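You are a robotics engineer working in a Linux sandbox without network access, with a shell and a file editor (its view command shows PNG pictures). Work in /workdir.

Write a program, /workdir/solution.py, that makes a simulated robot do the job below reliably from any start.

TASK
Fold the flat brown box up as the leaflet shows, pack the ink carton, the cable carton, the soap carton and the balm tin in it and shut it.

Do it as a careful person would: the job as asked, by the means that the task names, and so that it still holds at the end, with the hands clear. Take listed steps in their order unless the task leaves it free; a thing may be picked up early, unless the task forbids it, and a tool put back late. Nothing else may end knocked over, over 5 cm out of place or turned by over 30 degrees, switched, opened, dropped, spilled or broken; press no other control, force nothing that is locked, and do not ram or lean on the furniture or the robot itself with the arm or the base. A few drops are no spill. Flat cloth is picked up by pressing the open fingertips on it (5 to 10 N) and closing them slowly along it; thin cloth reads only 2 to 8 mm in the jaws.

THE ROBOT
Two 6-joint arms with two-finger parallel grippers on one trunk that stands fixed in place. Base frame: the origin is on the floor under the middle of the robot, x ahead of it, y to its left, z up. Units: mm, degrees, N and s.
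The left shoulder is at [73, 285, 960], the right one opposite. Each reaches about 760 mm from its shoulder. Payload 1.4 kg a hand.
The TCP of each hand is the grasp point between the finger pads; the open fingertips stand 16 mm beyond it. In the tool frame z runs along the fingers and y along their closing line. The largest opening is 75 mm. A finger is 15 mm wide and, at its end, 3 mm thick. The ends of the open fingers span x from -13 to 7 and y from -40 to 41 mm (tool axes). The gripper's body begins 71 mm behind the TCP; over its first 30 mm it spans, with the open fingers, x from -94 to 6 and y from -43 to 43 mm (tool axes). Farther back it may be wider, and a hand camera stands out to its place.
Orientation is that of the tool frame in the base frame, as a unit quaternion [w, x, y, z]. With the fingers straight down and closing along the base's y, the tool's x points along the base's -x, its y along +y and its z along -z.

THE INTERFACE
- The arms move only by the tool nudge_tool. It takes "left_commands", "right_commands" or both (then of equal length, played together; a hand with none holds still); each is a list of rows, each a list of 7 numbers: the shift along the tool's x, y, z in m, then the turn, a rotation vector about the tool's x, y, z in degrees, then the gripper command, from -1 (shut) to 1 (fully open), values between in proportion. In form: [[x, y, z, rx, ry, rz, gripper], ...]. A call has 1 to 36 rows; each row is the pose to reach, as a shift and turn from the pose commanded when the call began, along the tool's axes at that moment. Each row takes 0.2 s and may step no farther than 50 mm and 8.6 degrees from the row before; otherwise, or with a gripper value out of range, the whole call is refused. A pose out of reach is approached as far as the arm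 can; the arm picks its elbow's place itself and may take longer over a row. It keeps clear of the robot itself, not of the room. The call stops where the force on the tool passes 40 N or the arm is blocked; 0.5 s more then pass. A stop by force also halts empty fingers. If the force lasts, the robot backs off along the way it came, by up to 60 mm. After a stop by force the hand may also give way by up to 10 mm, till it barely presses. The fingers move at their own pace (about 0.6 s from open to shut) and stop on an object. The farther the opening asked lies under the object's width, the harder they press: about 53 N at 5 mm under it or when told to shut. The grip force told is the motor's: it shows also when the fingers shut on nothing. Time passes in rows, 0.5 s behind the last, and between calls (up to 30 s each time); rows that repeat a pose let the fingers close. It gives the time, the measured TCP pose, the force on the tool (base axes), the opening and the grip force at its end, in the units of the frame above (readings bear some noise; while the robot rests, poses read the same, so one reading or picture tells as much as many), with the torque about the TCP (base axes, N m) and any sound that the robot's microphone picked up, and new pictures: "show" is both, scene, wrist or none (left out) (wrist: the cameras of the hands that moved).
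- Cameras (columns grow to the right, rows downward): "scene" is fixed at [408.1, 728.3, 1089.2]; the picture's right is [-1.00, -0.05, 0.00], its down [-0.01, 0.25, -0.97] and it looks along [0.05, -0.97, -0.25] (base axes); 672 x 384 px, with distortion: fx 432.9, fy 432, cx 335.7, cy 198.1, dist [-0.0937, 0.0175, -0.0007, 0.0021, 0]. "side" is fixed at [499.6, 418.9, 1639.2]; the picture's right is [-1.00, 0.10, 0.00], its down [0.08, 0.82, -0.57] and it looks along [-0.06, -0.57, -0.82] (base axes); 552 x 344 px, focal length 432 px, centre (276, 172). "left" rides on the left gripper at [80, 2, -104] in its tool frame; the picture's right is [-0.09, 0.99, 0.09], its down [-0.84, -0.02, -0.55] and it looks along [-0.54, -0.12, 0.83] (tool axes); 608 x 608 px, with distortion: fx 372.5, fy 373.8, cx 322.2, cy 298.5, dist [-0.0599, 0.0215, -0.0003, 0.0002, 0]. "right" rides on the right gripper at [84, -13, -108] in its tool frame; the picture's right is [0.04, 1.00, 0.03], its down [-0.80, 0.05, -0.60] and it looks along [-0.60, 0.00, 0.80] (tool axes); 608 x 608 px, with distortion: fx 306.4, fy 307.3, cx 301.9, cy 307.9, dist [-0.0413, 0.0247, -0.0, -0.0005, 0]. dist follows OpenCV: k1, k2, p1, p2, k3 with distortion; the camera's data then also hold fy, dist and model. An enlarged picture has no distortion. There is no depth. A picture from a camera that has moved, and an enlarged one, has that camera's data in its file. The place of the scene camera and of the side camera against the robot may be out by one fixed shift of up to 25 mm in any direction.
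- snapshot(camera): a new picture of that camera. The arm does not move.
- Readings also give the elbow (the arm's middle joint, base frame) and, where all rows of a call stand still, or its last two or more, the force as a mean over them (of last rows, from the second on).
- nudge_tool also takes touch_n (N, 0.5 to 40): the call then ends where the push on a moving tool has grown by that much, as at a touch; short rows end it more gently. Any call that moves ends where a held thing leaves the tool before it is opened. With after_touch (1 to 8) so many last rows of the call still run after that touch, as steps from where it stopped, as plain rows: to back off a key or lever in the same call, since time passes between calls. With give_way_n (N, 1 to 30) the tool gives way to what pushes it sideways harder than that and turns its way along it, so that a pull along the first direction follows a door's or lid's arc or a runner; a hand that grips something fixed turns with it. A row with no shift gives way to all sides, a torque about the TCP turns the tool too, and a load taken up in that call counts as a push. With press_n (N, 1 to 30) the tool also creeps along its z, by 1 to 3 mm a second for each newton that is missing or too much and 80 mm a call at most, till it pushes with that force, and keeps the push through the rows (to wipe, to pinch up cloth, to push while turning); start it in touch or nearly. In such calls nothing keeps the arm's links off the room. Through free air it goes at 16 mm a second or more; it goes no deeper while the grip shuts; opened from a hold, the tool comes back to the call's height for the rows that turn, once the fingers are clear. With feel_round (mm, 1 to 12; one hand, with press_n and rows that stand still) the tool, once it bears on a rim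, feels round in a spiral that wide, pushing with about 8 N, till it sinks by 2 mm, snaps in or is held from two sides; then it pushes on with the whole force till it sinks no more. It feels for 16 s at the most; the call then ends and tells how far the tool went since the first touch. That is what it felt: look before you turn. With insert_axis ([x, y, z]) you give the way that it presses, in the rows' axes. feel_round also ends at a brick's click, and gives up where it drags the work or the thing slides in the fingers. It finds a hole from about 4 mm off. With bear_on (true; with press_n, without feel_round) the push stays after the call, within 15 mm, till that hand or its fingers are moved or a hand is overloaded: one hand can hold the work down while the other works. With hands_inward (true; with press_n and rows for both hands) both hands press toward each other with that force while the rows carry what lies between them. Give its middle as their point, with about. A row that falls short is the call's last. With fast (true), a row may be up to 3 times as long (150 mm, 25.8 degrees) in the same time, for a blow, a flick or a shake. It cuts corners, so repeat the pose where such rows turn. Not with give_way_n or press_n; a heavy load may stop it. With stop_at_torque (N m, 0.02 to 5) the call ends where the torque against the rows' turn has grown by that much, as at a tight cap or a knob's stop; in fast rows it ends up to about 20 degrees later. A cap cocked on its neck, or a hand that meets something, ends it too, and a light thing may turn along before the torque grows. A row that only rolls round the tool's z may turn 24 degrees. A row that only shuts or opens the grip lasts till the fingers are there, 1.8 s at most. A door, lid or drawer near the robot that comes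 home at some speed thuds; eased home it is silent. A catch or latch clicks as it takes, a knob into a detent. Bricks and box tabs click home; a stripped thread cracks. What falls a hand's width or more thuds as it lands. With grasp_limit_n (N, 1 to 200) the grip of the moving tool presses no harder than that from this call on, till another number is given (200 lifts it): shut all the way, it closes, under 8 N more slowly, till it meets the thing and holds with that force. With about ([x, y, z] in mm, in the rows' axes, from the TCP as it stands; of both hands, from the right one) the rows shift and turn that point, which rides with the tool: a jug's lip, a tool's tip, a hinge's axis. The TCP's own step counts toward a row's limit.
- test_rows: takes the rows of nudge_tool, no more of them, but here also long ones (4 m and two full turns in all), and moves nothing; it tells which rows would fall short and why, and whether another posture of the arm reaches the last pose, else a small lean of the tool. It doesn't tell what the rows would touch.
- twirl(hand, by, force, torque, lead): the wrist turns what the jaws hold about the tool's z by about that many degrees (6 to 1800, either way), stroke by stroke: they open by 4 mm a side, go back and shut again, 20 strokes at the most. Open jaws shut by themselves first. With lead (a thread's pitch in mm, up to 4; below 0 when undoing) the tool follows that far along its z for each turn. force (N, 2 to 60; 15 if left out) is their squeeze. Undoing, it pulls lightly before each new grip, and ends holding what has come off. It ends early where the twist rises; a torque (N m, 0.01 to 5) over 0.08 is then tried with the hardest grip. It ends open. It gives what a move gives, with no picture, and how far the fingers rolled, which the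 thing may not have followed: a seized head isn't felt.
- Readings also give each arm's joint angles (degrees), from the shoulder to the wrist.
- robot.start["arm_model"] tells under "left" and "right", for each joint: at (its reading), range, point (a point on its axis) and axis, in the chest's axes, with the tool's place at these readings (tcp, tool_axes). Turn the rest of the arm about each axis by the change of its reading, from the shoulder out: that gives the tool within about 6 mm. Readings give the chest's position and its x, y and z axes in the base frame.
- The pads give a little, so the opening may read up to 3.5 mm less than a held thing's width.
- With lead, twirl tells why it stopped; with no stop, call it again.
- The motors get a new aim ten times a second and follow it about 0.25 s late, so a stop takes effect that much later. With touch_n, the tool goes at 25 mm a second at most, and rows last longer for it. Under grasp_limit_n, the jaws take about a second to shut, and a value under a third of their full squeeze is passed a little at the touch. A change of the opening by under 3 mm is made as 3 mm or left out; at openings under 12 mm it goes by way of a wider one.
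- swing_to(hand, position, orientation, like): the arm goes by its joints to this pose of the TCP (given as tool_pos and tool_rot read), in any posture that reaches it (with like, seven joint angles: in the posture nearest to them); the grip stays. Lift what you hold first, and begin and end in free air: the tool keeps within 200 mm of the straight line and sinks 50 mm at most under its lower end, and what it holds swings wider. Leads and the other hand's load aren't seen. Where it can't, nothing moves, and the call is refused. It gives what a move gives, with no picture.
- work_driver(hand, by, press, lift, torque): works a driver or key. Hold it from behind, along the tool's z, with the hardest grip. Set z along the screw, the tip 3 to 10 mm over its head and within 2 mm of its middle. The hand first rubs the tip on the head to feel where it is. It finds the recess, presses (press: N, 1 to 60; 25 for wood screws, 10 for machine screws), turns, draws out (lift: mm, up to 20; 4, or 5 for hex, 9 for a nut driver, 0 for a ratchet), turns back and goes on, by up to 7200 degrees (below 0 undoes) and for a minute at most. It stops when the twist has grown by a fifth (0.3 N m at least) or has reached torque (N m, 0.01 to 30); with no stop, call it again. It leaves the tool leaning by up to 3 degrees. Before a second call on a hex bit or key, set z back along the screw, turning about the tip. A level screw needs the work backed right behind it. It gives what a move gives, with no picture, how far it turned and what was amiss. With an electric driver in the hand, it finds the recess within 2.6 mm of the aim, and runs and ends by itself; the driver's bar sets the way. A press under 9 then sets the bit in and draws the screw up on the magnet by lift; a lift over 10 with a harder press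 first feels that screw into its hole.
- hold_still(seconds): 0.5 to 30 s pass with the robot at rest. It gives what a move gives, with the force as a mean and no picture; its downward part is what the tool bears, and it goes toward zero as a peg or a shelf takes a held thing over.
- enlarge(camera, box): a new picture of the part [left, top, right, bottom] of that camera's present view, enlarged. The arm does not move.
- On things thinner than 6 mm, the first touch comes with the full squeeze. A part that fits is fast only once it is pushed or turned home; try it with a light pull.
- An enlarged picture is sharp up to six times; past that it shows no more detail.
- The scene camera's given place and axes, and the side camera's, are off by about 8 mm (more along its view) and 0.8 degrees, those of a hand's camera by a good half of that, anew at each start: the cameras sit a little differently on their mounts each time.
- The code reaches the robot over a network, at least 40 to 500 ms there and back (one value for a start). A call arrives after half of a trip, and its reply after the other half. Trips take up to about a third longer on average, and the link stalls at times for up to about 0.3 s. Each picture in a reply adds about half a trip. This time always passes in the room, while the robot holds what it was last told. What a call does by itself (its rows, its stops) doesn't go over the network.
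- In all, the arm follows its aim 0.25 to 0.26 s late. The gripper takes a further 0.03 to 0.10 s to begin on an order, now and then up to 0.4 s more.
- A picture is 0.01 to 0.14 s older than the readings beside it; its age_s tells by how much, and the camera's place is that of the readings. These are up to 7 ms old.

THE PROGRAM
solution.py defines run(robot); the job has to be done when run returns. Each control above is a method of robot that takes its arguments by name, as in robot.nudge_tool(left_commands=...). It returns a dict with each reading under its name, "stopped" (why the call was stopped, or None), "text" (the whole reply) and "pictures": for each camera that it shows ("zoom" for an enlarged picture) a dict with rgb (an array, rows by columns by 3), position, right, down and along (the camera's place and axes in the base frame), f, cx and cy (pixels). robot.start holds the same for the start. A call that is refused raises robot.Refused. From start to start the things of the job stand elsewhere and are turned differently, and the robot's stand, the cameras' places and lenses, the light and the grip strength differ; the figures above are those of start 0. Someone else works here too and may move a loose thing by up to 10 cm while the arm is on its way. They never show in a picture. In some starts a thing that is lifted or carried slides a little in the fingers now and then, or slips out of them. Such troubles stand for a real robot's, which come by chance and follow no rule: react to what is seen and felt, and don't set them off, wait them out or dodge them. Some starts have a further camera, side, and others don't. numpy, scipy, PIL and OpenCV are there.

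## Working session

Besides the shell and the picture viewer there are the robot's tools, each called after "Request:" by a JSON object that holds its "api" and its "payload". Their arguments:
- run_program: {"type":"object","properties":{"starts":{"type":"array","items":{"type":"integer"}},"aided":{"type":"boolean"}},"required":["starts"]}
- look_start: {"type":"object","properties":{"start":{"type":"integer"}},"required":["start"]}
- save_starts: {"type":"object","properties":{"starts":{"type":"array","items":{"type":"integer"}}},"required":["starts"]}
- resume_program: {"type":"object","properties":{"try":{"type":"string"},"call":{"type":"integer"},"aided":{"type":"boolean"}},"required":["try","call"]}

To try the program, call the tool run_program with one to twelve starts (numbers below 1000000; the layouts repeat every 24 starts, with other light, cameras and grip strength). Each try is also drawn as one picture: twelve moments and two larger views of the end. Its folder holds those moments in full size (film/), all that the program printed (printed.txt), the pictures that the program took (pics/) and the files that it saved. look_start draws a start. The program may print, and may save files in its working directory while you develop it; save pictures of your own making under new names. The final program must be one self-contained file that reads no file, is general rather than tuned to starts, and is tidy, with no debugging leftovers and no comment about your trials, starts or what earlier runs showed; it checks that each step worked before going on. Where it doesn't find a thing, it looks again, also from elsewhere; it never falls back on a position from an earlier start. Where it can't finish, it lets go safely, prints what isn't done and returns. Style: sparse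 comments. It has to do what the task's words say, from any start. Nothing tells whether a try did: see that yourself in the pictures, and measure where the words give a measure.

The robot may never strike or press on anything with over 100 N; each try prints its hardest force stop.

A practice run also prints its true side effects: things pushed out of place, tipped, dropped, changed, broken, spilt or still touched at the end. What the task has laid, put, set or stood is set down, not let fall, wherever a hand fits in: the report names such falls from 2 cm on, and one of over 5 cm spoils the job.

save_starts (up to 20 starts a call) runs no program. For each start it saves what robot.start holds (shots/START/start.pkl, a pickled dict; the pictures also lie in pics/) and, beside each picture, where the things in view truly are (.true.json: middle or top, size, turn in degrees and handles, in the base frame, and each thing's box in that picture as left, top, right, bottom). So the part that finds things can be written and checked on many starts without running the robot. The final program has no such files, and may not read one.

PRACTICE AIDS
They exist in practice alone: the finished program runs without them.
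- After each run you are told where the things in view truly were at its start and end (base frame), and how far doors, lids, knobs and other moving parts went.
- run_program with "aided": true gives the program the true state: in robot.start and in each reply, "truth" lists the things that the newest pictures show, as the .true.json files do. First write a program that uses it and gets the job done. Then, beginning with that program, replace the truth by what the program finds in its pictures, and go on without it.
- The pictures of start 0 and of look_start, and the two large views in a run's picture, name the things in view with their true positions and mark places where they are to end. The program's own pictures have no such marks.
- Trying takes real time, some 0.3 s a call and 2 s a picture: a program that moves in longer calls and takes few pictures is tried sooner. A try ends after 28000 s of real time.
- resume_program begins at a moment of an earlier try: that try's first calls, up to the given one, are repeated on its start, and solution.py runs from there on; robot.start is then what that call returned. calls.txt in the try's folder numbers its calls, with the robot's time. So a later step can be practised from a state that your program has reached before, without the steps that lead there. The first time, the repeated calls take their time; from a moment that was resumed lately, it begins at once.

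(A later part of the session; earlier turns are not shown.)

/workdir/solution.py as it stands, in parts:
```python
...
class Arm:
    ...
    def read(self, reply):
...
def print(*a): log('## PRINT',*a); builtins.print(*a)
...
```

```bash
cd /workdir && cat src/[a-e]_*.py > solution.py && python -m py_compile solution.py && wc solution.py && python - <<'E'
import ast,re,collections
src=open('solution.py').read()
t=ast.parse(src)
defs=[]
for n in ast.walk(t):
    if isinstance(n,(ast.FunctionDef,ast.ClassDef)): defs.append(n.name)
for n in t.body:
    if isinstance(n,ast.Assign):
        for tg in n.targets:
            for m in ast.walk(tg):
                if isinstance(m,ast.Name): defs.append(m.id)
    if isinstance(n,(ast.Import,ast.ImportFrom)):
        for a in n.names: defs.append(a.asname or a.name)
for d in sorted(set(defs)):
    if len(re.findall(r'\b'+d+r'\b',src))<2: print('unused',d)
# unused locals
for f in ast.walk(t):
    if isinstance(f,ast.FunctionDef):
        st={n.id for n in ast.walk(f) if isinstance(n,ast.Name) and isinstance(n.ctx,ast.Store)}|{a.arg for a in f.args.args}
        ld={n.id for n in ast.walk(f) if isinstance(n,ast.Name) and isinstance(n.ctx,ast.Load)}
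        u=st-ld-{'_','self'}
        if u: print(f.name,u)
attrs=collections.Counter()
for n in ast.walk(t):
    if isinstance(n,ast.Attribute): attrs[n.attr,type(n.ctx).__name__]+=1
print([a for a,c in attrs if c=='Store' and not attrs[a,'Load']])
print(max(map(len,src.splitlines())))
E
grep -n -i "truth\|open(\|pickle\|debug\|print(" solution.py
```

```text
 1840 11185 90802 solution.py
unused __getitem__
unused __setitem__
unused run
['shown', 'left']
139
1834:        print(f"Stopped: {trouble}. Not done: {', '.join(name for name, _ in steps)}.")
```

```bash
cd /workdir && cat src/e_pack.py
```

```text
# ---------------------------------------------------------------- moving the goods

SQUEEZE = 10
# Heights for carrying, with room for a good that slides down in the jaws.
OVER_GOODS, OVER_WALLS = 44, 85


def wire(parts):
    """Points along the lines between the corners of each part."""
    t = np.linspace(0, 1, 8)[:, None]
    return np.vstack([a + t * (b - a) for part in parts for a, b in itertools.combinations(part, 2)])


@functools.cache
def hand_wire(gap):
    wrist, mouth = block((-86, -2), (-42, 42), (-145, -290)), block([0], np.linspace(-gap / 2, gap / 2, 20), [0])
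    return np.vstack([wire(hand_parts(Pose((0, 0, 0), np.eye(3), gap)) + [wrist]), mouth])


def bearing(arm, p):
    return atan(p[1] + 300 * arm.side, p[0] - 60)


class Grasp:
    """A way to take a good across its width: spin from the arm's outward line, fingers tipped and rolled."""

    def __init__(self, arm, tilt, roll, room):
        self.arm, self.tilt, self.roll, self.room = arm, tilt, roll, room

    def spins(self, good):
        spins = np.arange(-90, 91, 30) if good.round else wrap(good.yaw + vec(-90, 90) - bearing(self.arm, good.p))
        return spins[abs(spins) < 125]

    def pose(self, good, spin):
        heading = turn(Z * (bearing(self.arm, good.p) + spin))
        tip = vec(6 * sin(self.tilt), 0, 3 + 4 * abs(sin(self.tilt)) + 17 * abs(sin(self.roll)))
        return Pose(good.p + heading @ tip, heading @ turn(X * self.roll) @ turn(-Y * self.tilt) @ aim(-Z, Y),
                    min(OPEN, good.width + self.room))

    def strain(self, pose, rise):
        margin = min(self.arm.margin(pose), self.arm.margin(pose.but(rise * Z)),
                     self.arm.margin(pose.but(-80 * pose.R[:, 2])))
        far = norm(pose.p[:2] - (60, -300 * self.arm.side))
        return np.inf if margin < 3 else 4 * max(0, 12 - margin) + max(0, far - 540) / 2


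class Packer(Folder):
    def rest(self, arm):
        return Pose((270, -340 * arm.side, 930), aim(-Z, Y), 40)

    def heights(self, without):
        """How high things stand in each cell of the table."""
        table = self.table
        heights = 70.0 * table.taken
        for good in self.goods.values():
            if good.name != without:
                heights = np.maximum(heights, table.fill(good.outline()) * (good.p[2] - self.box.p[2] + GOOD_HEIGHT))
        edges = self.box.place(EDGE, OWNER)
        np.maximum.at(heights, table.index(edges), edges[:, 2] - self.box.p[2])
        return cv2.dilate(heights, disc(7)) + self.box.p[2]

    def fits(self, pose, heights):
        points = pose.p + hand_wire(round(pose.gap)) @ pose.R.T
        room = np.where((pose.p - points) @ pose.R[:, 2] < 77, -3, 10)
        return (points[:, 2] - room > heights[self.table.index(points)]).all()

    def grasps(self, good):
        """The ways to take a good, the easiest first."""
        heights, found = self.heights(good.name), []
        for how in itertools.product(self.body.arms, (20, 10, 30, 40, 0, -10), (0, -8, 8, -15, 15), (22, 12)):
            grasp = Grasp(*how)
            for spin in grasp.spins(good):
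                pose = grasp.pose(good, spin)
                cost = grasp.strain(pose, 35) + abs(grasp.tilt - 17) + 3 * abs(grasp.roll) + abs(spin) / 8 + 2 * (22 - grasp.room)
                if cost < np.inf and self.fits(pose, heights):
                    found.append((cost + good.p[1] * grasp.arm.side / 20, grasp, spin))
        return sorted(found, key=lambda option: option[0])

    def reach(self, arm, pose):
        """Brings one hand to `pose` from above and the other out of its way."""
        other = self.other(arm)
        self.rise(*self.body.arms)
        self.body.travel({arm: self.above(arm, pose), other: self.rest(other)})
        self.move({arm: pose}, rest=1)

    def spot(self, name, views, z, around, radius):
        low, high = np.min(around, axis=0) - radius, np.max(around, axis=0) + radius
        good = Plan(views, z + GOOD_HEIGHT, (low[0], high[0]), (low[1], high[1])).find(name, self.table)
        if good:
            self.goods[name] = good
        return good

    def search(self, name, *around):
        """Looks for a good that is not where it was. If it overlaps another, it has fallen on that or leans on it."""
        views = []
        for lookouts, radius in ((LOOKOUTS[:2], 200), ([FAR_LOOKOUT, LOOKOUTS[3]], 300), ([LOOKOUTS[2], LOOKOUTS[1], OVERVIEW], 600)):
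            views += self.look_from(lookouts)
            if good := self.spot(name, views, self.box.p[2], around, radius):
                break
        else:
            raise Failed(f"the {name} was not found")
        for other in sorted(self.goods.values(), key=lambda other: other.p[2]):
            if other.name != name and other.depth(good.p) > 6 - good.width / 2:
                good = self.spot(name, views, other.p[2] + GOOD_HEIGHT, [good.p], 100) or good
                good.p[2] = other.p[2] + (GOOD_HEIGHT if other.depth(good.p) > -4 else GOOD_HEIGHT / 3)
        good.checked = True

    def rakes(self, good, arm, angle, heights):
        """A cost and a pose with the fingertips behind the good, or failing that on it, for moving it towards `angle`."""
        way, outward = vec(cos(angle), sin(angle), 0), bearing(arm, good.p)
        back = ((good.p - good.outline()) @ way).max()
        spins = sorted(wrap(angle - outward + vec(0, 90, 180, 270)), key=abs)[:3]
        for cost, offset in ((0, 8 * Z - (back + 12) * way), (60, 12 * Z - (back + 4) * way), (300, GOOD_HEIGHT * Z)):
            for spin, pitch in itertools.product(spins, range(0, 57, 4)):
                R = turn(Z * outward) @ turn(-Y * pitch) @ turn(Z * spin) @ aim(-Z, Y)
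                pose = Pose(good.p + offset, R, 22 * (abs(R[:, 1] @ way) < 0.3))
                if min(arm.margin(pose.but(shift)) for shift in (0, 30 * Z, 50 * way)) > 1.5 and self.fits(pose, heights):
                    return [(cost, pose)]
        return []

    def pull(self, good):
        """Rakes a good that cannot be gripped to a freer place nearer a shoulder."""
        heights, options = self.heights(good.name), []
        clutter = heights - self.box.p[2] + 3 * self.table.fill(*self.box.outlines())
        for arm, angle in itertools.product(self.body.arms, range(0, 360, 15)):
            for (cost, start), length in itertools.product(self.rakes(good, arm, angle, heights), (50, 85, 120)):
                shift = length * vec(cos(angle), sin(angle), 0)
                end = Good(good.name, good.p + shift, good.yaw, good.scale * 1.3)
                way = self.table.fill(*[good.outline() + t * shift for t in (0.3, 0.6)], end.outline())
                if arm.margin(start.but(shift)) > 2 and self.table.inset(end.p) > 30 and self.fits(start.but(shift), heights):
                    far = abs(norm(end.p[:2] - (60, -300 * arm.side)) - 400)
                    options.append((cost + (way * clutter).sum() / 8 + far, arm, start, shift))
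        if not options:
            raise Failed(f"the {good.name} is out of reach")
        _, arm, start, shift = min(options, key=lambda option: option[0])
        self.reach(arm, start.but(30 * Z))
        self.move({arm: [start.but(push=-3 * Z), start.but(shift, push=2 * unit(shift) - 3 * Z)]}, 50)
        self.move({arm: [arm.now, arm.now.but(30 * Z)]})
        self.search(good.name, good.p)

    def route(self, good, places):
        """The easiest grasp with which a good can be set down at one of the (cost, good) places."""
        best = (np.inf, None)
        for cost, grasp, spin in self.grasps(good):
            for extra, place in places:
                if cost + extra >= best[0]:
                    break
                for end in grasp.spins(place) if not place.round else [wrap(place.yaw - 90 - bearing(grasp.arm, place.p), 180)]:
                    total = cost + extra + grasp.strain(grasp.pose(place, end), 65) + max(0, abs(end) - 60) * 3
                    if total < best[0]:
                        best = total, (grasp, spin, place, end)
        return best[1]

    def carry(self, good, grasp, spin, place, end):
        """Carries the gripped good low over the table, round the raised lid and over the walls."""
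        arm, box, path = grasp.arm, self.box, []
        x, y, _ = (good.p - box.p) @ box.R
        corner = (good.p + place.p) / 2
        if box["back"] > 20 and y > 70:
            corner = box.p + box.R @ (np.copysign(max(abs(x), 215), x), 10, 0)
        crowded = cv2.dilate(self.table.taken, disc(90))
        for k, p in enumerate([*np.linspace(good.p, corner, 7)[:-1], *np.linspace(corner, place.p, 7)]):
            x, y, _ = abs((p - box.p) @ box.R)
            high = crowded[self.table.index(p)] or box.state[6:].max() > 20 and x < 200 and y < 170
            pose = grasp.pose(Good(good.name, (*p[:2], box.p[2]), 0), spin + k / 12 * (end - spin))
            path.append(max((pose.but(z * Z, gap=0) for z in np.linspace(OVER_WALLS if high else OVER_GOODS, 32, 6)),
                            key=lambda over: min(arm.margin(over), 2)))
        self.move({arm: path}, 120, carrying=True)
        if arm.gap < good.width - 10:
            raise Missed(f"the {good.name} slipped")
        down = grasp.pose(place, end).but(min(5, norm(place.p - box.p) // 60) * Z, gap=0)
        with contextlib.suppress(Missed):
            self.move({arm: down}, 60, carrying=True)
        if arm.now.p[2] > down.p[2] + 24 and arm.gap > good.width - 10:
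            self.move({arm: path[::-1]}, 120, carrying=True)
            raise Missed(f"something is in the way of the {good.name}")

    def glance(self, arm, good):
        """The good as the hand's camera sees it. If it seems a little too far off, the hand hangs lower than it reads."""
        view, = self.body.look(arm)
        new = self.spot(good.name, [view], good.p[2], [good.p], 120)
        if new and norm(new.p - good.p) < 25:
            ray = unit(view.p - new.p - GOOD_HEIGHT * Z)
            new.p += ray * np.clip((good.p - new.p) @ ray, 0, 8 / ray[2])
        return new

    def shift(self, name, places):
        """One try at taking a good to one of `places`."""
        good = self.goods[name]
        route = self.route(good, places)
        if not route:
            return self.pull(good)
        grasp, spin, place, end = route
        arm, pose = grasp.arm, grasp.pose(good, spin)
        self.reach(arm, pose.but(-80 * pose.R[:, 2], gap=OPEN))
        seen = good
        for height in (28, 0):
            new = self.glance(arm, good)
            if new and norm(new.p - good.p) < 15 and abs(good.turned(new)) < 12:
                seen = new
            elif new and new.score > 0.62:
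                return
            elif not good.checked:
                return self.search(name, good.p)
            self.goods[name] = seen
            pose = grasp.pose(seen, spin + good.turned(seen) + bearing(arm, good.p) - bearing(arm, seen.p))
            if min(arm.margin(pose), arm.margin(pose.but(32 * Z))) < 1:
                return
            self.move({arm: pose.but(height * Z, gap=OPEN) if height else [pose.but(22 * Z), pose.but(push=-2 * Z)]}, 80)
        try:
            self.pinch(arm, SQUEEZE, good.width - 10, good.width + 10)
            self.carry(seen, grasp, spin, place, end)
        except Missed:
            if abs(arm.gap - good.width) < 10:
                self.hop({arm: pose.but(gap=0)}, OVER_WALLS)
            self.move({arm: arm.goal.but(gap=pose.gap)}, rest=1)
            self.move({arm: arm.goal.but(30 * Z)}, grasp_limit_n=200)
            return self.search(name, good.p, arm.now.p)
        self.move({arm: arm.goal.but(gap=arm.gap + 10)}, 200, rest=1)
        self.move({arm: [arm.goal.but(50 * Z), arm.goal.but(50 * Z - 40 * arm.goal.R[:, 2], gap=OPEN)]}, 100, rest=1,
                  grasp_limit_n=200)
        if not self.spot(name, self.body.look(arm), place.p[2], [place.p], 120):
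            self.search(name, good.p, place.p)

    def spaces(self, good, zone):
        """Free places for a good outside `zone`, and after them places where the other hand can take it on."""
        table, found = self.table, []
        things = np.uint8(self.heights(good.name) > self.box.p[2] + 8)
        free, outside = (cv2.distanceTransform(1 - mask, cv2.DIST_L2, 3) * CELL for mask in (things, zone))
        for p in grid((280, 520), (-420, 560), self.box.p[2], 20).reshape(-1, 3):
            place = Good(good.name, p, 90, good.scale)
            points = np.vstack([wire([place.outline()[::1 + 2 * good.round]]), p + (0, 35, 0), p - (0, 35, 0)])
            room, gap = free[table.index(points)].min(), outside[table.index(place.outline())].min()
            if room > 14 and table.inset(place.outline()).min() > 2:
                cost = norm(p - good.p) / 10 + abs(p[0] - 380) / 8 + max(0, 40 - room) + max(0, 50 - table.inset(p))
                if gap > 8:
                    found.append((cost + max(0, 25 - gap), place))
                elif abs(p[1]) < 50 and abs(good.p[1]) > 70:
                    found.append((cost + 130, Good(good.name, p + CARD * Z, 90, good.scale)))
        return sorted(found, key=lambda option: option[0])

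    def in_the_way(self, target):
        """Where the blank will slide and the hands will work, and the goods that lie there or on another."""
        swept = [outline for t in np.linspace(0, 1, 25) for outline in self.box.towards(target, t).outlines()]
        hands = target.p + block((-178, 178), (-200, 215), [0])[[0, 1, 3, 2]] @ target.R.T
        zone = cv2.dilate(self.table.fill(*swept), disc(30)) | self.table.fill(hands)
        return zone, [good for good in self.goods.values()
                      if (self.table.fill(good.outline()) & zone).any() or good.p[2] > self.box.p[2] + 4]

    def clear_for(self, target):
        for _ in range(16):
            zone, goods = self.in_the_way(target)
            if not goods:
                return
            good = max(goods, key=lambda good: good.p @ (-1, 1, 30))
            with self.recovering():
                self.shift(good.name, self.spaces(good, zone))
        raise Failed("the goods could not be cleared away from the box")

    def packed(self, place):
        good = self.goods[place.name]
        x, y, _ = ((good.outline() - self.box.p) @ self.box.R).T
        neat = norm(good.p - place.p) < 25 and abs(good.turned(place)) < 20
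        return abs(x).max() < 83 and y.min() > -52 and y.max() < 67 and (neat or not self.route(good, [(0, place)]))

    def pack(self):
        """Two stacks, clear of where the lid's wings and flap come down."""
        side = 1 if self.goods["cable carton"].p[1] < self.goods["ink carton"].p[1] else -1
        for name, x, level in (("cable carton", 38, 0), ("ink carton", -38, 0), ("soap carton", -38, 1), ("balm tin", 38, 1)):
            for _ in range(7):
                p = self.box.p + self.box.R @ (x * side, 5, CARD + level * GOOD_HEIGHT)
                place = Good(name, p, self.box.state[5], self.goods[name].scale)
                with self.recovering():
                    self.shift(name, [(0, place)])
                    self.locate()
                if self.packed(place):
                    break
            else:
                raise Failed(f"the {name} could not be packed")


# ---------------------------------------------------------------- the job

class Job(Packer):
    def awkward(self, box):
        """How badly the flat blank lies for folding: out of reach, against things, or a prised edge at the table's edge."""
        x, y, _, _, _, yaw = box.state[:6]
        cost = 2 * max(0, 391 - x) + max(0, x - 408) / 2 + max(0, abs(y) - 24) / 3 + 3 * max(0, abs(wrap(yaw + 90)) - 2)
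        cost += 2 * max(0, 12 - abs(self.table.inset(box.p + 146.5 * box.R[:, 0]) - 5))
        return cost + cv2.dilate(self.table.taken, disc(24))[self.table.index(box.place(EDGE, OWNER))].sum()

    def workplace(self):
        spots = grid((384, 440), (-52, 53), self.box.p[2], 4)
        costs = np.array([[self.awkward(Box((*p, 0, 0, -90))) + norm(p - self.box.p) / 50 for p in row] for row in spots])
        return Box((*spots.reshape(-1, 3)[cv2.blur(costs, (5, 5)).argmin()], 0, 0, -90))

    def find_goods(self, views):
        for name in GOODS:
            around = [self.goods[name].p] if name in self.goods else [(300, -360, 0), (600, 420, 0)]
            if not self.spot(name, views, self.box.p[2], around, 200):
                self.search(name, *around)

    def take_stock(self):
        views = self.survey()
        self.table = Table(views, self.box)
        self.find_goods(views)
        self.table.forget(self.box.outlines() + [good.outline() for good in self.goods.values()])
        self.place = self.workplace()

    def lay_out(self):
        for count in range(16):
            self.clear_for(self.place)
            if self.awkward(self.box) < self.awkward(self.place) + 3 + count and norm(self.box.p - self.place.p) < 12:
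                self.find_goods(self.survey())
                if not self.in_the_way(self.place)[1]:
                    return
            else:
                with self.recovering():
                    self.drag(self.place)
        raise Failed("the flat box could not be laid straight")

    def make_room(self):
        self.find_goods(self.look_from(LOOKOUTS[:2]))
        self.clear_for(self.place)

    def at_workplace(self, step, *details):
        if norm(self.box.p - self.place.p) > 20 or abs(wrap(self.box.state[5] - self.place.state[5])) > 6:
            if self.box["side", 1] > 60:
                self.straighten(self.body.right, self.place)
            else:
                self.drag(self.place)
        step(*details)

    def make_tray(self):
        left, right = self.body.arms
        self.loose = [("side", -1), ("side", 1), "front", "top"]
        sides = [(self.fold_side, arm) for arm in (right, left)]
        ears = [(self.fold_ear, arm, end) for end in (-1, 1) for arm in (left, right)]
        for step in sides + ears + [(self.tip_forward, right), (self.raise_front, right), (self.roll_front, right)]:
            self.attempt(self.at_workplace, *step, remedy=self.make_room)
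        self.locate()

    def open_lid(self):
        left, right = self.body.arms
        normal, offset = self.table.edges[0]
        self.loose = ["back", "lid"]
        if self.box["back"] < 28:
            self.hold(left, np.clip(offset / normal[0] + 80, 345, 365))
            self.raise_lid(right)
            self.let_go(left)
            self.locate(*self.loose)
        if self.box["back"] < 28:
            raise Missed("the back wall does not stay up")

    def fold_wings(self):
        """Leaves both wings square to the lid, and the lid upright in the left hand."""
        left, right = self.body.arms
        self.stand_lid(right)
        if self.box["wing", -1] < 85 or not self.hem(left, HEM):
            flat = self.box["wing", -1] < 45
            (self.clamp_lid if flat else self.take_wing)(left)
            self.fold_wing(right, 0)
            if flat:
                self.slip_to_wing(left)
            self.fold_wing(left, HEM)
            self.leave_hem(right)
            self.take_wing(right)
            self.turn_wing(right, 93, 5)
        self.leave_wing(right)

    def close_lid(self):
        left, right = self.body.arms
        if self.box["back"] + self.box["lid"] < 140:
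            self.fold_wings()
            self.fold_flap(right)
            self.lower_lid(left)
        else:
            self.hop({right: self.on_ridge(right, 52, 58)}, 170)
        self.shut(right)
        self.locate(("wing", -1), ("wing", 1), *self.loose)
        if self.box["back"] + self.box["lid"] > 160 and min(self.box["wing", -1], self.box["wing", 1]) < 40:
            raise Failed("a wing of the lid stayed outside")
        if self.box["back"] + self.box["lid"] < 175:
            raise Missed("the lid does not stay shut")


def run(robot):
    job = Job(Body(robot))
    steps = [("finding the things", job.take_stock), ("laying the flat box out", job.lay_out),
             ("folding the tray", job.make_tray), ("raising the back wall", lambda: job.attempt(job.open_lid)),
             ("packing", job.pack), ("shutting the lid", lambda: job.attempt(job.close_lid))]
    try:
        while steps:
            steps[0][1]()
            del steps[0]
    except (Failed, robot.Refused) as trouble:
        print(f"Stopped: {trouble}. Not done: {', '.join(name for name, _ in steps)}.")
    with contextlib.suppress(Failed, robot.Refused):
        if steps:
            job.retreat()
        job.body.travel({arm: job.rest(arm) for arm in job.body.arms})
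```

```bash
cd /workdir && grep -n "shown" src/dbg.py tools/*.py | head; cat src/d_fold.py | head -c 29000
```

```text
# ---------------------------------------------------------------- folding

ACROSS = aim(-Z, -X)
TABLE_GUESS = 740
FLEX = 6.0
REST = 0.57
HEM = 13
# Fingertip x, distance from the middle, z, then heading, pitch and lean of the hand.
LOOKOUTS = [(410, 280, 930, 0, 0, 0), (300, 300, 950, 0, -10, 0), (290, 165, 910, 130, -35, -40),
            (280, 195, 950, 35, 0, 0), (330, 190, 870, -40, -30, 40), (430, 110, 870, -30, 0, 15),
            (340, 150, 880, 30, -10, 10), (420, 160, 860, 120, 20, 10)]
FAR_LOOKOUT = (480, 270, 930, 0, 35, 0)
OVERVIEW = (330, 190, 900, -40, -30, 40)


def hand(side, heading=0, lean=0, pitch=0):
    """Fingers down and closing across the box; then the camera turned, and the top tipped, to the arm's side and the front."""
    return turn((pitch, lean * side, 0)) @ turn(Z * heading * side) @ ACROSS


class Flap:
    """Poses for working a panel with the outer finger of an open hand."""

    def __init__(self, box, arm, crease, out, width, R, lift):
        self.box, self.arm, self.crease, self.out, self.width, self.R = box, arm, vec(*crease, 0), out, width, R
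        self.lift, self.level = lift, 0

    def finger(self, x, z, inward=0, up=0, lean=8, gap=50):
        return self.box.at(self.crease + x * self.out + (z + self.level) * Z, turn(np.cross(Z, self.out) * lean) @ self.R,
                           gap, up * Z - inward * self.out, self.R.T @ self.out * gap / 2 - X * np.clip(40 * self.R[2, 0], -5, 5))

    def at_edge(self, a, along, lower=0, lean=8):
        return self.finger(self.width * cos(a), self.width * sin(a) - lower,
                           self.lift * (along * cos(a) + sin(a)), self.lift * (cos(a) - along * sin(a)), lean)

    def on_face(self, a, effort=1.2, inset=12):
        r, force = self.width - inset, effort * self.lift
        return self.finger(r * cos(a) + 1.5 * sin(a), r * sin(a) + 1.5 * (1 - cos(a)), force * sin(a), force * cos(a), 25)


class Folder:
    def __init__(self, body):
        self.body, self.move, self.other = body, body.move, body.other
        self.box, self.table, self.goods, self.rounds, self.loose = None, None, {}, [], []

    def above(self, arm, pose):
        """A pose over `pose` from which the arm can travel."""
        rise, home = max(0, 900 - pose.p[2]), unit((60, -300 * arm.side, pose.p[2]) - pose.p)
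        return max((pose.but(rise * Z + back * home, push=(0, 0, 0)) for back in (0, 30, 60, 90, -40)),
                   key=lambda over: min(arm.margin(over), 5))

    def rise(self, *arms):
        low = {arm: self.above(arm, arm.goal) for arm in arms if arm.goal.p[2] < 855}
        if low:
            self.move(low)

    def look_from(self, lookouts, shift=0):
        views = []
        self.rise(*self.body.arms)
        for x, y, z, heading, pitch, lean in lookouts:
            with contextlib.suppress(Missed):
                self.body.travel({arm: Pose(vec(x, -y * arm.side, z) + shift, turn(Z * heading * arm.side) @ turn(-Y * pitch) @
                                            turn(X * lean * arm.side) @ aim(-Z, Y)) for arm in self.body.arms}, rest=1)
            views += self.body.look(*self.body.arms)
        return views

    def survey(self):
        """Finds the blank and calibrates both arms on it."""
        views, earlier = self.look_from(LOOKOUTS), self.rounds
        if self.box:
            guesses = [self.box]
        else:
            for arm in self.body.arms:
                balance(arm, [view for view in views if view.arm is arm], TABLE_GUESS)
            best, *others = guess_box(views, Box((0, 0, TABLE_GUESS)), range(-180, 180, 3))
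            guesses = best, next(box for box in others if box.R[:, 0] @ best.R[:, 0] < 0)
        fits = max((sight_blank(views, guess, (45, 28, 14, 7, 3)) for guess in guesses),
                   key=lambda fits: sum(fit.found.sum() for _, fit in fits))
        for radii in ((25, 12, 6, 3), (8, 4, 3), None):
            if len(fits) < 3:
                raise Failed("the flat box was not found")
            self.rounds = earlier + [[Sighting(*fit) for fit in fits]]
            self.box = calibrate(self.body.arms, self.rounds)
            for view in views:
                view.locate()
            fits = radii and sight_blank(views, self.box, radii)
        return views

    def locate(self, *creases):
        """Looks where the box lies now and how its panels stand; those of `creases` may be far from what is expected."""
        def fit(box):
            spread = Box((25, 25, 0, 0, 0, 10, *np.where(box.state[6:] == 0, 1, 8)))
            box = fit_box(views, box, spread, (30, 14, 7, 3))
            for name in creases * 2:
                box, spread[name] = scan_crease(views, box, name), 8
            return fit_box(views, box, spread, (10, 5, 3))

        views = self.look_from([OVERVIEW], np.clip(self.box.p - (400, 0, 0), (-30, -60, 0), (40, 60, 0)))
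        shapes = [self.box] + [self.box.folded(back=42, lid=lid) for lid in (10, 37) if self.box["back"] > 60]
        box = max(map(fit, shapes), key=lambda box: box.support)
        for more in ([], LOOKOUTS[:2]):
            if box.support < 0.65:
                views += self.look_from(more)
                guesses = [guess_box(views, shape, shape.state[5] + np.arange(-48, 49, 4))[0] for shape in shapes]
                box = max(box, *map(fit, guesses + shapes), key=lambda box: box.support)
        if box.support < 0.45:
            raise Failed("the box was not found again")
        box.state[6:] *= abs(box.state[6:]) > 5
        self.box = box
        return views

    def retreat(self):
        """Stops pushing, lets go, draws the fingers back and lifts both hands."""
        arms = self.body.arms
        with contextlib.suppress(Missed):
            self.move({arm: arm.now for arm in arms}, 80)
        for back, wider in ((0, 20), (40, 25), (40, 0)):
            clear = {arm: arm.goal.but(-back * arm.goal.R[:, 2], gap=min(OPEN, arm.gap + wider * (arm.gap > 1))) for arm in arms}
            with contextlib.suppress(Missed):
                self.move({arm: pose if arm.margin(pose) > 2 else pose.but(p=arm.goal.p) for arm, pose in clear.items()}, 80,
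                          **({"grasp_limit_n": 200} if back else {"rest": 1}))
        self.rise(*arms)

    @contextlib.contextmanager
    def recovering(self):
        try:
            yield
        except Missed:
            self.retreat()
            self.locate(*self.loose)

    def attempt(self, step, *details, remedy=lambda: None):
        for count in range(4):
            with self.recovering() if count < 3 else contextlib.nullcontext():
                if count:
                    remedy()
                return step(*details)

    def hop(self, goals, height=75, **options):
        """Up, over and down to each goal."""
        paths = {}
        for arm, goal in goals.items():
            a, b = (pose.but(Z * max(0, self.box.p[2] + height - pose.p[2]), push=(0, 0, 0)) for pose in (arm.goal, goal))
            by_joints = [arm.between(a, b, k / 6) for k in range(1, 6)]
            middle = a.towards(b, 0.5).but(R=by_joints[2].R)
            straight = all(arm.margin(middle.towards(end, t)) > 1 for end in (a, b) for t in (0, 0.25, 0.5, 0.75))
            paths[arm] = [a, *([middle] if straight else by_joints), b, goal]
        self.move(paths, **options)

    def touch(self, arm, pose):
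        """Sets the hand down on what lies at about `pose`; gives how much higher it was met."""
        for depth in (6, 10, 14):
            self.move({arm: pose.but(-depth * Z)}, 30)
            if arm.load[2] < -5:
                break
        return arm.now.p[2] - arm.load[2] / FLEX - pose.p[2]

    def pin(self, arm, x, y, R, force=22):
        pose = self.box.at((x * arm.side, y, CARD), R)
        self.hop({arm: pose.but(9 * Z)})
        self.move({arm: [pose, pose.but(push=-force * Z)]}, 40)

    def aside(self, arm):
        return self.box.at((190 * arm.side, 0, 90), turn(Y * 15 * arm.side) @ ACROSS)

    def drag(self, target):
        """Slides the blank towards `target` under the fingertips of both hands, set wide apart so that it turns with them."""
        box, table, swing = self.box, self.table, wrap(target.state[5] - self.box.state[5])
        part = 1 / np.ceil(abs(swing) / 45 + 1e-6)
        steps = [box.towards(target, t) for t in np.linspace(0, part, 5)]
        card = cv2.erode(closed(table.fill(*box.outlines()), 8), disc(26))
        paths = {}
        for arm in self.body.arms:
            R, options = turn(X * 20 * arm.side) @ aim(-Z, Y), []
            wish = box.towards(target, part / 2)
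            wish = wish.R.T @ (vec(420, wish.p[1] - 135 * arm.side, wish.p[2]) - wish.p)
            for spot in grid((-130, 131), (-160, 271), CARD, 10).reshape(-1, 3):
                points = np.array([step.p + step.R @ spot for step in steps])
                if card[table.index(points[0])] and table.inset(points).min() > 10:
                    options.append((norm(spot - wish), points))
            if not options:
                raise Failed("the flat box cannot be slid")
            points = min(options, key=lambda option: option[0])[1]
            R = max((arm.stretch(Pose(p, R), 80).R for p in points), key=lambda R: R[2, 2])
            pulls = [np.zeros(3)] + [3 * (b - a) / (norm(b - a) + 0.5) for a, b in zip(points, points[1:])]
            paths[arm] = [Pose(p - Z, R, 0, pull - 5 * Z) for p, pull in zip(points, pulls)]
        self.rise(*paths)
        self.body.travel({arm: path[0].but(50 * Z, push=(0, 0, 0)) for arm, path in paths.items()})
        self.move({arm: path[0].but(8 * Z, push=(0, 0, 0)) for arm, path in paths.items()})
        self.move(paths, 60)
        self.move({arm: [arm.now, arm.now.but(50 * Z)] for arm in paths})
        self.box = steps[-1]
        self.locate()

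    def prise(self, flap):
        """Lifts a flat panel by friction on its edge, till it stays off the table; the other hand is holding the card."""
        arm, holder, width = flap.arm, self.other(flap.arm), flap.width
        flap.level = max(-4, self.touch(arm, flap.finger(width + 8, 0)))
        braced = holder.goal.but(push=holder.goal.push + 1.8 * flap.lift * self.box.R @ flap.out)
        for down, along in ((9, 3.6), (12, 4), (15, 4.4)):
            self.move({arm: [flap.finger(width + 7, 0, 0, -6), flap.finger(width, 0, 4, -7), flap.finger(width, 0, 5, -down),
                             flap.finger(width, 0, along * flap.lift, -down)], holder: braced}, 40)
            self.move({arm: [flap.at_edge(a, along) for a in (10, 20, 35)]}, 60, rest=5)
            if norm(arm.astray) < 25:
                break
            self.move({arm: [flap.finger(width + 9, 25), flap.finger(width + 9, 8)]}, 60)
        else:
            raise Missed("the finger slipped off the card's edge")
        self.move({arm: [flap.at_edge(28, 0).but(push=(0, 0, 0)), flap.finger(width + 10, 0.3 * width)]}, 80)

    def raise_up(self, flap):
        """Pushes a prised panel up till the finger lies against its face."""
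        arm, width = flap.arm, flap.width
        low = max(2, 0.22 * width - 10)
        self.move({arm: flap.finger(width + 10, low, lean=10)}, 80)
        self.move({arm: [flap.finger(0.97 * width, low, 2.7 * flap.lift, lean=12), flap.at_edge(30, 2.1, 8, 16),
                         flap.at_edge(45, 1.2, 8, 22), flap.on_face(65)]}, 60, ease=False)

    def fold_side(self, arm):
        s = arm.side
        flap = Flap(self.box, arm, (96.5 * s, 0), X * s, 50, ACROSS, 3.3)
        self.hop({arm: flap.finger(flap.width + 9, 10)})
        self.pin(self.other(arm), 25, 0, hand(-s, lean=22))
        if self.box["side", s] < 10:
            self.prise(flap)
        self.raise_up(flap)
        self.move({arm: [flap.on_face(a) for a in np.linspace(85, 165, 4)]}, 60, rest=15)
        self.move({arm: [flap.on_face(110, 0), flap.on_face(80, 0), flap.on_face(60, 0, 0)]}, 80)
        self.box["side", s], self.box["ear", s, -1], self.box["ear", s, 1] = 88, -33, -33
        self.locate(("side", s))
        if self.box["side", s] < 80:
            raise Missed("a side does not stay up")

    def on_ear(self, arm, end, angle, gap=0.0, z=30, box=None, spin=0):
        s = arm.side
        out = vec(-s * sin(angle), end * cos(angle), 0)
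        R = np.c_[-out, np.cross(Z, out), -Z] @ turn(-Y * 8) @ turn(Z * spin)
        return (box or self.box).at(vec(96.5 * s, 63.3 * end, z) + (44 if spin else 26) * out, R, gap)

    def pinch(self, arm, force, least=1, most=5):
        """Shuts the jaws on card of about the expected thickness."""
        if not least < self.body.grip(arm, force) < most:
            raise Missed("the jaws did not get the card")

    def straddle(self, arm, pose):
        self.hop({arm: pose})
        if arm.astray[2] > 6:
            raise Missed("a finger came down on the card's edge")

    def ear_range(self, arm, end, **how):
        """The least and the greatest angle from square on to which the wrist can turn an ear."""
        angles = [a for a in range(90, 159, 2) if a == 120 or
                  min(arm.margin(self.on_ear(arm, end, a, z=z, **how)) for z in (30, 75)) > 1.2]
        return angles[0], angles[-1]

    def twist_ear(self, arm, end, start, **how):
        pose = functools.partial(self.on_ear, arm, end, **how)
        low, top = self.ear_range(arm, end, **how)
        self.pinch(arm, 25)
        self.move({arm: [pose(a) for a in np.linspace(start, top, 9)]}, rest=15)
        self.move({arm: [pose(a) for a in np.linspace(top, low, 5)]})
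        self.move({arm: [pose(low, 25), pose(low, 25, 70)]}, 80, grasp_limit_n=200)
        self.box["ear", arm.side, end] = REST * top

    def fold_ear(self, arm, end):
        """One finger sweeps the ear in from where it is splayed; then the jaws turn it well past square, in two grips if need be."""
        s, pose = arm.side, functools.partial(self.on_ear, arm, end)
        self.pin(self.other(arm), *((42, -28, hand(-s, 0, 27, 12)) if end > 0 else (25, 0, hand(-s, 10, 20, -12))), 15)
        if self.box["ear", s, end] < 60:
            outside = pose(35).p + self.box.R @ (31 * s, -15 * end, 6)
            start = next((a for a in range(35, 55, 2) if arm.margin(pose(a).but(p=outside)) > 1.5), 55)
            self.straddle(arm, pose(start, OPEN).but(p=outside))
            self.move({arm: [pose(start, 32).but(self.box.R @ (11 * s, -4 * end, 6)), pose(start, 8)]}, 60)
            self.twist_ear(arm, end, start)
        if self.box["ear", s, end] < 88:
            start = max(96, self.ear_range(arm, end, spin=180)[0])
            self.straddle(arm, pose(start, min(36 + 1.5 * (start - self.box["ear", s, end]), OPEN), spin=180))
            self.twist_ear(arm, end, start, spin=180)
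        self.hop({arm: self.aside(arm)})
        self.locate()

    def tip_forward(self, arm):
        """Tips the tray forward by a back ear, so that the table folds the front wall up."""
        def pose(tip, down=0):
            return self.on_ear(arm, 1, 88, 0, 25, self.box.tipped(tip)).but(push=-down * Z)

        self.hop({arm: pose(0).but(gap=40), self.other(arm): self.aside(self.other(arm))})
        self.pinch(arm, 50)
        most = max(tip for tip in range(50, 69, 3) if tip == 50 or arm.margin(pose(tip)) > 4)
        self.move({arm: [pose(tip, 4) for tip in np.linspace(0, most, 5)]}, 60, rest=10)
        self.move({arm: [pose(tip) for tip in np.linspace(most, 0, 5)]}, 60)
        self.move({arm: [pose(0).but(gap=25), pose(0).but(50 * Z, gap=25)]}, 80, grasp_limit_n=200)
        self.box["front"] = 28
        self.locate("front")
        if self.box["front"] < 17:
            raise Missed("the front wall does not stay off the table")

    def raise_front(self, arm):
        s = arm.side
        flap = Flap(self.box, arm, (54 * s, -66.5), -Y, 104.4, hand(s, 90, 20), 2.4)
        _, y, z = self.box.spot("inner", 0, -174)
        entries = [flap.finger(-y - 58, z - 18, lean=lean) for lean in (20, 15, 10, 5)]
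        self.hop({arm: max(entries, key=lambda pose: min(arm.margin(pose), 5))}, 130)
        self.pin(self.other(arm), 45, 33, hand(-s, 70, 22), 26)
        self.move({arm: [flap.finger(-y - 73, z - 18, 3.5, lean=22), flap.at_edge(50, 1.2, 14, 25), flap.on_face(65)]}, 60, ease=False)
        over = [flap.finger(2 - 38 * sin(a), 52 + 38 * cos(a), max(1, 4.5 * cos(a)), -6 * sin(a), 25) for a in (25, 50, 80, 110)]
        self.move({arm: [flap.on_face(90), *over]}, 60, rest=10)
        self.move({arm: [flap.finger(-25, 70, lean=20), flap.finger(15, 85), flap.finger(50, 112)]}, 80)
        self.box = self.box.folded(front=48, top=54, inner=13)
        self.locate("front", "top")
        if self.box["front"] < 35 or self.box["top"] + self.box["inner"] < 45:
            raise Missed("the front wall did not bend over")

    def on_front(self, arm, y, z, pitch, gap, forward=0, down=0):
        """Jaws across the front wall, with the outer fingertip at y and z."""
        s = arm.side
        return self.box.at((54 * s, y, z), turn(X * pitch) @ hand(s, 90, 20), gap, (0, forward, -down), (4, s * gap / 2, 0))

    def roll_front(self, arm):
        """The outer finger stands the wall up, and the inner one rolls its other half down over the ears."""
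        pose, wide = functools.partial(self.on_front, arm), 14 * (self.box["top"] + self.box["inner"] > 90)
        if self.box["front"] < 80:
            self.hop({arm: pose(-163, 55, 22, 50 + wide)}, 115)
            self.pin(self.other(arm), 45, 30, hand(-arm.side, 65, 25, -3), 26)
            self.move({arm: [pose(-109, 48, 38, 50 + wide, 2.5, 1), pose(-78, 40, 42, 50 + wide, 3.5, 3),
                             pose(-69, 40, 35, 46 + wide, 3.5, 5), pose(-68, 40, 15, 43, 3, 6), pose(-68, 40, 0, 41, 3, 6),
                             pose(-70, 34, -7, 39, 2, 5), pose(-75, 27, -15, 35, 0, 2)]}, 60)
            self.move({arm: pose(-75, 27, -15, 16)}, 10, rest=3, grasp_limit_n=45)
        else:
            self.hop({arm: pose(-83, 22, 0, 40)})
        self.move({arm: pose(-68, 22, 0, 14)}, 40)
        self.box = self.box.folded(front=90, top=90, inner=90)
        self.lock_front(arm)

    def lock_front(self, arm):
        """Squeezes the wall while the other hand presses on it, so that the tabs drop into their slots."""
        pose, presser = functools.partial(self.on_front, arm), self.other(arm)
        top = self.box.at((45 * presser.side, -58, 54), hand(presser.side, 0, 22))
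        self.move({presser: [presser.goal.but(4 * Z, push=(0, 0, 0)), self.box.at((62 * presser.side, 15, 68), hand(presser.side, 20, 30)),
                             top.but(12 * Z)]})
        for force in (22, 28, 34):
            self.move({presser: [top, top.but(push=-force * Z)]}, 40)
            self.move({arm: pose(-63, 21, 0, 0)}, ease=False, rest=6, grasp_limit_n=50)
            self.move({arm: pose(-70, 22, 0, 15)}, rest=2)
            if self.body.clicks:
                break
        self.move({presser: top.but(push=-32 * Z)}, 40)
        self.move({arm: [pose(-83, 22, 0, 40), pose(-83, 75, 0, 40)]}, grasp_limit_n=200)
        self.move({presser: [top, top.but(25 * Z)]}, 60)
        if not self.body.clicks:
            raise Missed("the front wall's tabs did not click home")

    def straighten(self, arm, place):
        """Slides the tray back to `place` by a side."""
        def pose(gap, z=32):
            return self.box.at((96.5 * arm.side, 0, z), hand(arm.side, pitch=15), gap)

        self.hop({arm: pose(50)})
        self.pinch(arm, 40)
        self.box.state[[0, 1, 5]] = place.state[[0, 1, 5]]
        self.move({arm: pose(0)}, 60)
        self.move({arm: [pose(30), pose(30, 75)]}, 80, grasp_limit_n=200)
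        self.locate()

    @staticmethod
    def handle(box, arm, gap=0.0, z=30):
        return box.at((55 * arm.side, -63.1, z), hand(arm.side, 90, 40), gap)

    def hold(self, arm, x):
        """Takes the box by its front wall and sets it straight, `x` ahead of the robot."""
        other = self.other(arm)
        if arm.margin(self.handle(self.box, arm)) < 3 < other.margin(self.handle(self.box, other)):
            self.hold(other, x)
            self.let_go(other)
        self.hop({arm: self.handle(self.box, arm, 45)})
        self.pinch(arm, 40, 6, 13)
        self.box.state[[0, 1, 5]] = x, np.clip(self.box.p[1], -10, 20), -90
        self.move({arm: self.handle(self.box, arm)}, 60)

    def let_go(self, arm):
        self.move({arm: arm.goal.but(gap=40, push=(0, 0, 0))}, grasp_limit_n=200)
        self.hop({arm: self.handle(self.box, arm, 40, 75).but(150 * arm.side * self.box.R[:, 0])})

    def raise_lid(self, arm):
        s, holder = arm.side, self.other(arm)

        def under(box, force=2.2, out=0, depth=None):
            R, p = box.frames()["lid"]
            depth = 8 + 30 * max(R[2, 2], 0) if depth is None else depth
            return arm.stretch(Pose(p + R @ ((100 + out) * s, 185, -depth), self.box.R @ hand(s, 0, 52), 0, force * R[:, 2]))

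        tipped = self.box.tipped(13)
        self.hop({arm: under(tipped, 0, 70, 0)})
        self.move({holder: self.handle(tipped, holder)}, 60)
        self.move({arm: [under(tipped, 0, 40, 25), under(tipped, 0)]}, 80)
        self.move({arm: under(self.box.folded(back=25)), holder: self.handle(self.box, holder).but(push=-8 * Z)}, 60)
        self.move({arm: [under(self.box.folded(back=a, lid=b)) for a, b in ((45, 10), (60, 15))]}, 80)
        self.move({arm: [under(self.box.folded(back=a, lid=b), 2.2, -15) for a, b in ((75, 22), (90, 30))]}, 80, rest=15)
        self.move({arm: [under(self.box.folded(back=60, lid=15), 0), under(self.box.folded(back=50, lid=10), 0, 70)]}, 80)
        self.box = self.box.folded(back=44, lid=10)

    @staticmethod
    def on_wing(box, arm, angle, gap=0.0, back=0):
        s = arm.side
        return box.on_lid((s * (92 + 27 * cos(angle)), -27 * sin(angle), 72), turn(-Z * s * angle) @ hand(s, 90, 50),
                          gap, point=back * Z)

    def stand_lid(self, arm):
        """Pulls the lid upright by a wing, and keeps hold of it. A wing that is already bent is reached only nearer by."""
        wing, holder = ("wing", arm.side), self.other(arm)
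        bent = self.box[wing] > 35
        self.hold(holder, 335 if bent else 370)
        upright = self.box.folded(back=68, lid=22)
        if bent:
            self.take_wing(arm)
            upright.state[0], upright[wing] = 370, self.box[wing]
            self.move({arm: self.on_wing(upright, arm, upright[wing]), holder: self.handle(upright, holder)}, 60)
        else:
            _, y, z = self.box.spot("lid", 0, 224)
            upright[wing] = 4
            last = self.on_wing(upright, arm, 4, 8)
            first = last.but(upright.R @ (0, y - 96, z - 154), gap=OPEN)
            self.hop({arm: first.but(-60 * first.R[:, 2])}, 130)
            self.move({arm: [first, first.towards(last, 0.6).but(gap=60), last]}, 80)
            self.pinch(arm, 50)
        self.box = upright
        self.let_go(holder)

    def take_wing(self, arm):
        angle = self.box["wing", arm.side] = min(97, self.box["wing", arm.side])
        self.hop({arm: self.on_wing(self.box, arm, angle, 56, 60)}, self.box.spot("lid", 0, 240)[2] + 30)
        for gap in (56, 8):
            self.move({arm: self.on_wing(self.box, arm, angle, gap)}, 80)
        self.pinch(arm, 50)

    def leave_wing(self, arm):
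        self.move({arm: [self.on_wing(self.box, arm, self.box["wing", arm.side], 24, back) for back in (0, 55)]}, 80)

    @staticmethod
    def astride(box, arm, x=66, y=-3, gap=HEM, force=0, z=64):
        """Jaws round the lid, from its side."""
        return box.on_lid((x * arm.side, y, z), hand(arm.side, 90, 68), gap, -X * force * arm.side)

    def clamp_lid(self, arm):
        """Takes a stiff hold of the lid, across its flat wing."""
        self.hop({arm: self.astride(self.box, arm, 155, -12, OPEN)}, 110)
        self.move({arm: [self.astride(self.box, arm, 76, y, gap) for y, gap in ((-12, OPEN), (-12, 34), (0, 8))]}, 80)
        self.box["wing", arm.side] = 4
        self.pinch(arm, 50)

    def slip_to_wing(self, arm):
        self.move({arm: [self.astride(self.box, arm, x, 0, 20) for x in (76, 108)] + [self.on_wing(self.box, arm, 4, 14)]}, 80)
        self.pinch(arm, 50)

    def turn_wing(self, arm, angle, rest=0):
        angles = np.linspace(self.box["wing", arm.side], angle, 10)
        self.move({arm: [self.on_wing(self.box, arm, a) for a in angles]}, rest=rest)
        self.box["wing", arm.side] = angle

    def hem(self, arm, gap, y=-6):
        """Slides the jaws over the lid and its half-folded wing and closes them to `gap`; tells whether they hold both."""
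        box, holder = self.box, self.other(arm)
        self.move({arm: [self.on_wing(box, arm, 25, 38, 75), self.astride(box, arm, 135, y, 38)]})
        path = [self.astride(box, arm, *step) for step in ((106, y, 38), (80, y, 38, 5), (66, -6, 28, 4), (66, -4, 18))]
        self.move({arm: path, holder: [holder.goal.but(push=-pose.push) for pose in path]}, 50)
        self.move({arm: self.astride(box, arm, gap=gap)}, ease=False, rest=15)
        if arm.squeeze > 0.7 and 3.8 < arm.gap < 16:
            box["wing", arm.side] = 100 - gap / 2
            return True
        # Wide jaws have jammed on the wing's edge, with the lid pushed back; narrow ones have flattened the wing.
        box["wing", arm.side] = 68 if arm.gap > 16 else 20 + gap
        self.move({arm: self.astride(box, arm, y=2 - arm.gap / 2, gap=arm.gap)}, 60)
        self.leave_hem(arm)
        return False

    def leave_hem(self, arm):
        self.move({arm: [self.astride(self.box, arm, x, y, OPEN) for x, y in ((66, -10), (92, -15), (150, -15))]}, 80)

    def fold_wing(self, arm, gap):
        """Turns the held wing over till it rests half folded, then hems it."""
        for y in (-6, -8, -3):
            if self.box["wing", arm.side] < 85:
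                self.turn_wing(arm, 122, 15)
                self.turn_wing(arm, 68)
            self.leave_wing(arm)
            if self.hem(arm, gap, y):
                return
            self.take_wing(arm)
        raise Missed("a wing of the lid does not fold over")

    def fold_flap(self, arm):
        """Turns the flap over till it rests half folded, while the other hand leans the lid back to make room."""
        holder, box = self.other(arm), self.box

        def leaning(angle):
            return box.folded(back=box["back"] - max(0, angle - 56) / 2)

        def pose(angle, gap=0.0, back=14):
            return leaning(angle).on_lid((40 * arm.side, 0, 122), turn(X * angle) @ hand(arm.side, 90, 20), gap, point=back * Z)

        def twist(first, last, **options):
            angles = np.linspace(first, last, 6)
            self.move({arm: map(pose, angles), holder: [self.astride(leaning(angle), holder) for angle in angles]}, **options)

        angle = max(8, box["flap"])
        self.move({holder: self.astride(leaning(angle), holder)}, 80)
        self.hop({arm: pose(angle, 60, 60)}, 230)
        self.move({arm: [pose(angle, 60), pose(angle, 8)]}, 80)
        self.pinch(arm, 50)
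        twist(angle, 102, rest=12)
        twist(102, 56)
        self.move({arm: [pose(56, 30), pose(56, 30, 60)]}, 80)
        self.box["flap"] = 56

    def on_ridge(self, arm, lid, flap, inward=0):
        """Open jaws astride the lid's front edge: one fingertip on the lid, the other on the flap."""
        box = self.box.folded(back=89, lid=lid, flap=flap)
        rear, front = box.spot("lid", 0, 208, 0), box.spot("flap", 0, 265, 0)
        _, y, z = rear - front
        return box.at((rear + front) / 2, turn(X * atan(z, y)) @ hand(arm.side, 90, 30), np.hypot(y, z),
                      (0, inward, -2.3 - inward / 6), 5 * X)

    def on_lid(self, arm, lid, down):
        spot = self.box.folded(back=90, lid=lid).spot("lid", 0, 205, 0)
        return self.box.at(spot, turn(-X * 6) @ hand(arm.side, 90, 30), 50, -down * Z, (5, -25 * arm.side, 0))

    def lower_lid(self, arm):
        """Leads the lid down by its hemmed wing, till the other hand can keep it there."""
        presser = self.other(arm)
        ridge = self.on_ridge(presser, 47, 58)
        over = ridge.but(42 * Z, R=self.on_ridge(presser, 54, 58).R, push=(0, 0, 0))
        self.move({presser: over.but(self.box.R @ (120 * presser.side, 30, 40))})
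        for back, lid in ((78, 28), (85, 38), (87, 52)):
            self.box = self.box.folded(back=back, lid=lid)
            self.move({arm: self.astride(self.box, arm)}, 60, ease=lid > 50)
        self.move({presser: over})
        self.move({presser: [ridge, self.on_ridge(presser, 50, 58)]}, 60)
        self.move({arm: [self.astride(self.box, arm, *step) for step in
                         ((66, -8, 26), (76, -15, 50, 0, 72), (86, -21, 64, 0, 82), (140, -21, 64, 0, 86))]}, 60, grasp_limit_n=200)

    def shut(self, arm):
        """Tucks the flap in, against a finger behind the box, and presses the lid home."""
        stop, inward = self.
```

```bash
cd /workdir && tail -c 1400 src/d_fold.py; cat tools/f.sh; cat tools/c.sh; ls runs | tail -3; ls runs/077_start73 | head -20; df -h . | tail -1
```

```text
21, 64, 0, 82), (140, -21, 64, 0, 86))]}, 60, grasp_limit_n=200)

    def shut(self, arm):
        """Tucks the flap in, against a finger behind the box, and presses the lid home."""
        stop, inward = self.other(arm), self.box.R[:, 1]
        behind = self.box.at((0, 75, 36), hand(stop.side, 90, 45, -10), point=5 * X)
        self.move({arm: self.on_ridge(arm, 60, 64, 1), stop: behind.but(self.box.R @ (140 * stop.side, 25, 50))}, 80)
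        self.move({stop: [behind.but(25 * inward), behind]}, 80)
        for force in (5.4, 6, 6.7, 7.5, 8.5):
            self.move({arm: self.on_ridge(arm, 63, 106, force), stop: behind.but(push=(0.5 - force) * inward)}, 40)
            if (arm.astray - stop.astray) @ inward > 11:
                break
        self.move({arm: self.on_ridge(arm, 69, 106, force)}, 40, ease=False)
        self.move({arm: self.on_ridge(arm, 75, 106, force - 0.5)}, 40)
        self.move({arm: [self.on_ridge(arm, 76, 102, 1), self.on_lid(arm, 78, 3)], stop: behind}, 40)
        for force in (4.2, 8, 12):
            self.move({arm: self.on_lid(arm, 90, force)}, 40)
            if arm.astray[2] < 0:
                break
        self.move({arm: arm.goal, stop: behind.but(20 * inward)}, rest=20)
        self.move({arm: [self.on_lid(arm, 90, 0).but(shift) for shift in (14 * Z, 22 * Z - 32 * inward)]}, 40)
        self.box = self.box.folded(back=88, lid=92, flap=80)

#!/bin/bash
# tools/f.sh prefix starts... : events
p=$1; shift; for s in "$@"; do echo "== $s"; grep -E '^## (>|EXC|MISS|PRINT|.* end )' /workdir/runs/${p}_start$s/out.txt | grep -v -E 'roll_front.*(left the tool|click)' | sed -E "s/S[LR](8[7-9]|90)\?? //g; s/e[FB][LR](8[6-9]|90)\?? //g; s/stopped in row [0-9]+ //; s/; the command.*//; s/the held thing //; s/row [0-9]+ \(//; s/Not done.*//" | cut -c4-${C:-130} | tail -${N:-9}; done
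#!/bin/bash
# tools/c.sh run from to [width]
awk -v a=$2 -v b=$3 '$1+0>b{exit} $1+0>=a{f=1} f{print}' /workdir/runs/$1/out.txt | sed -E "s/S[LR](8[7-9]|90)\?? //g; s/e[FB][LR](8[6-9]|90)\?? ?//g; s/F(89|90)\?? //; s/T(89|9[01])\?? //; s/I(89|90)\?? ?//; s/ [a-z_]+\// /" | cut -c1-${4:-150}
077_start82
077_start83
077_start86
calls.txt
film
film.png
log.pkl
out.txt
pics
printed.txt
solution.py
st_113.pkl
st_127.pkl
st_141.pkl
st_159.pkl
st_177.pkl
st_186.pkl
st_194.pkl
st_204.pkl
st_217.pkl
st_221.pkl
st_231.pkl
st_237.pkl
/dev/vda        252G  8.1G   74G  10% /
```

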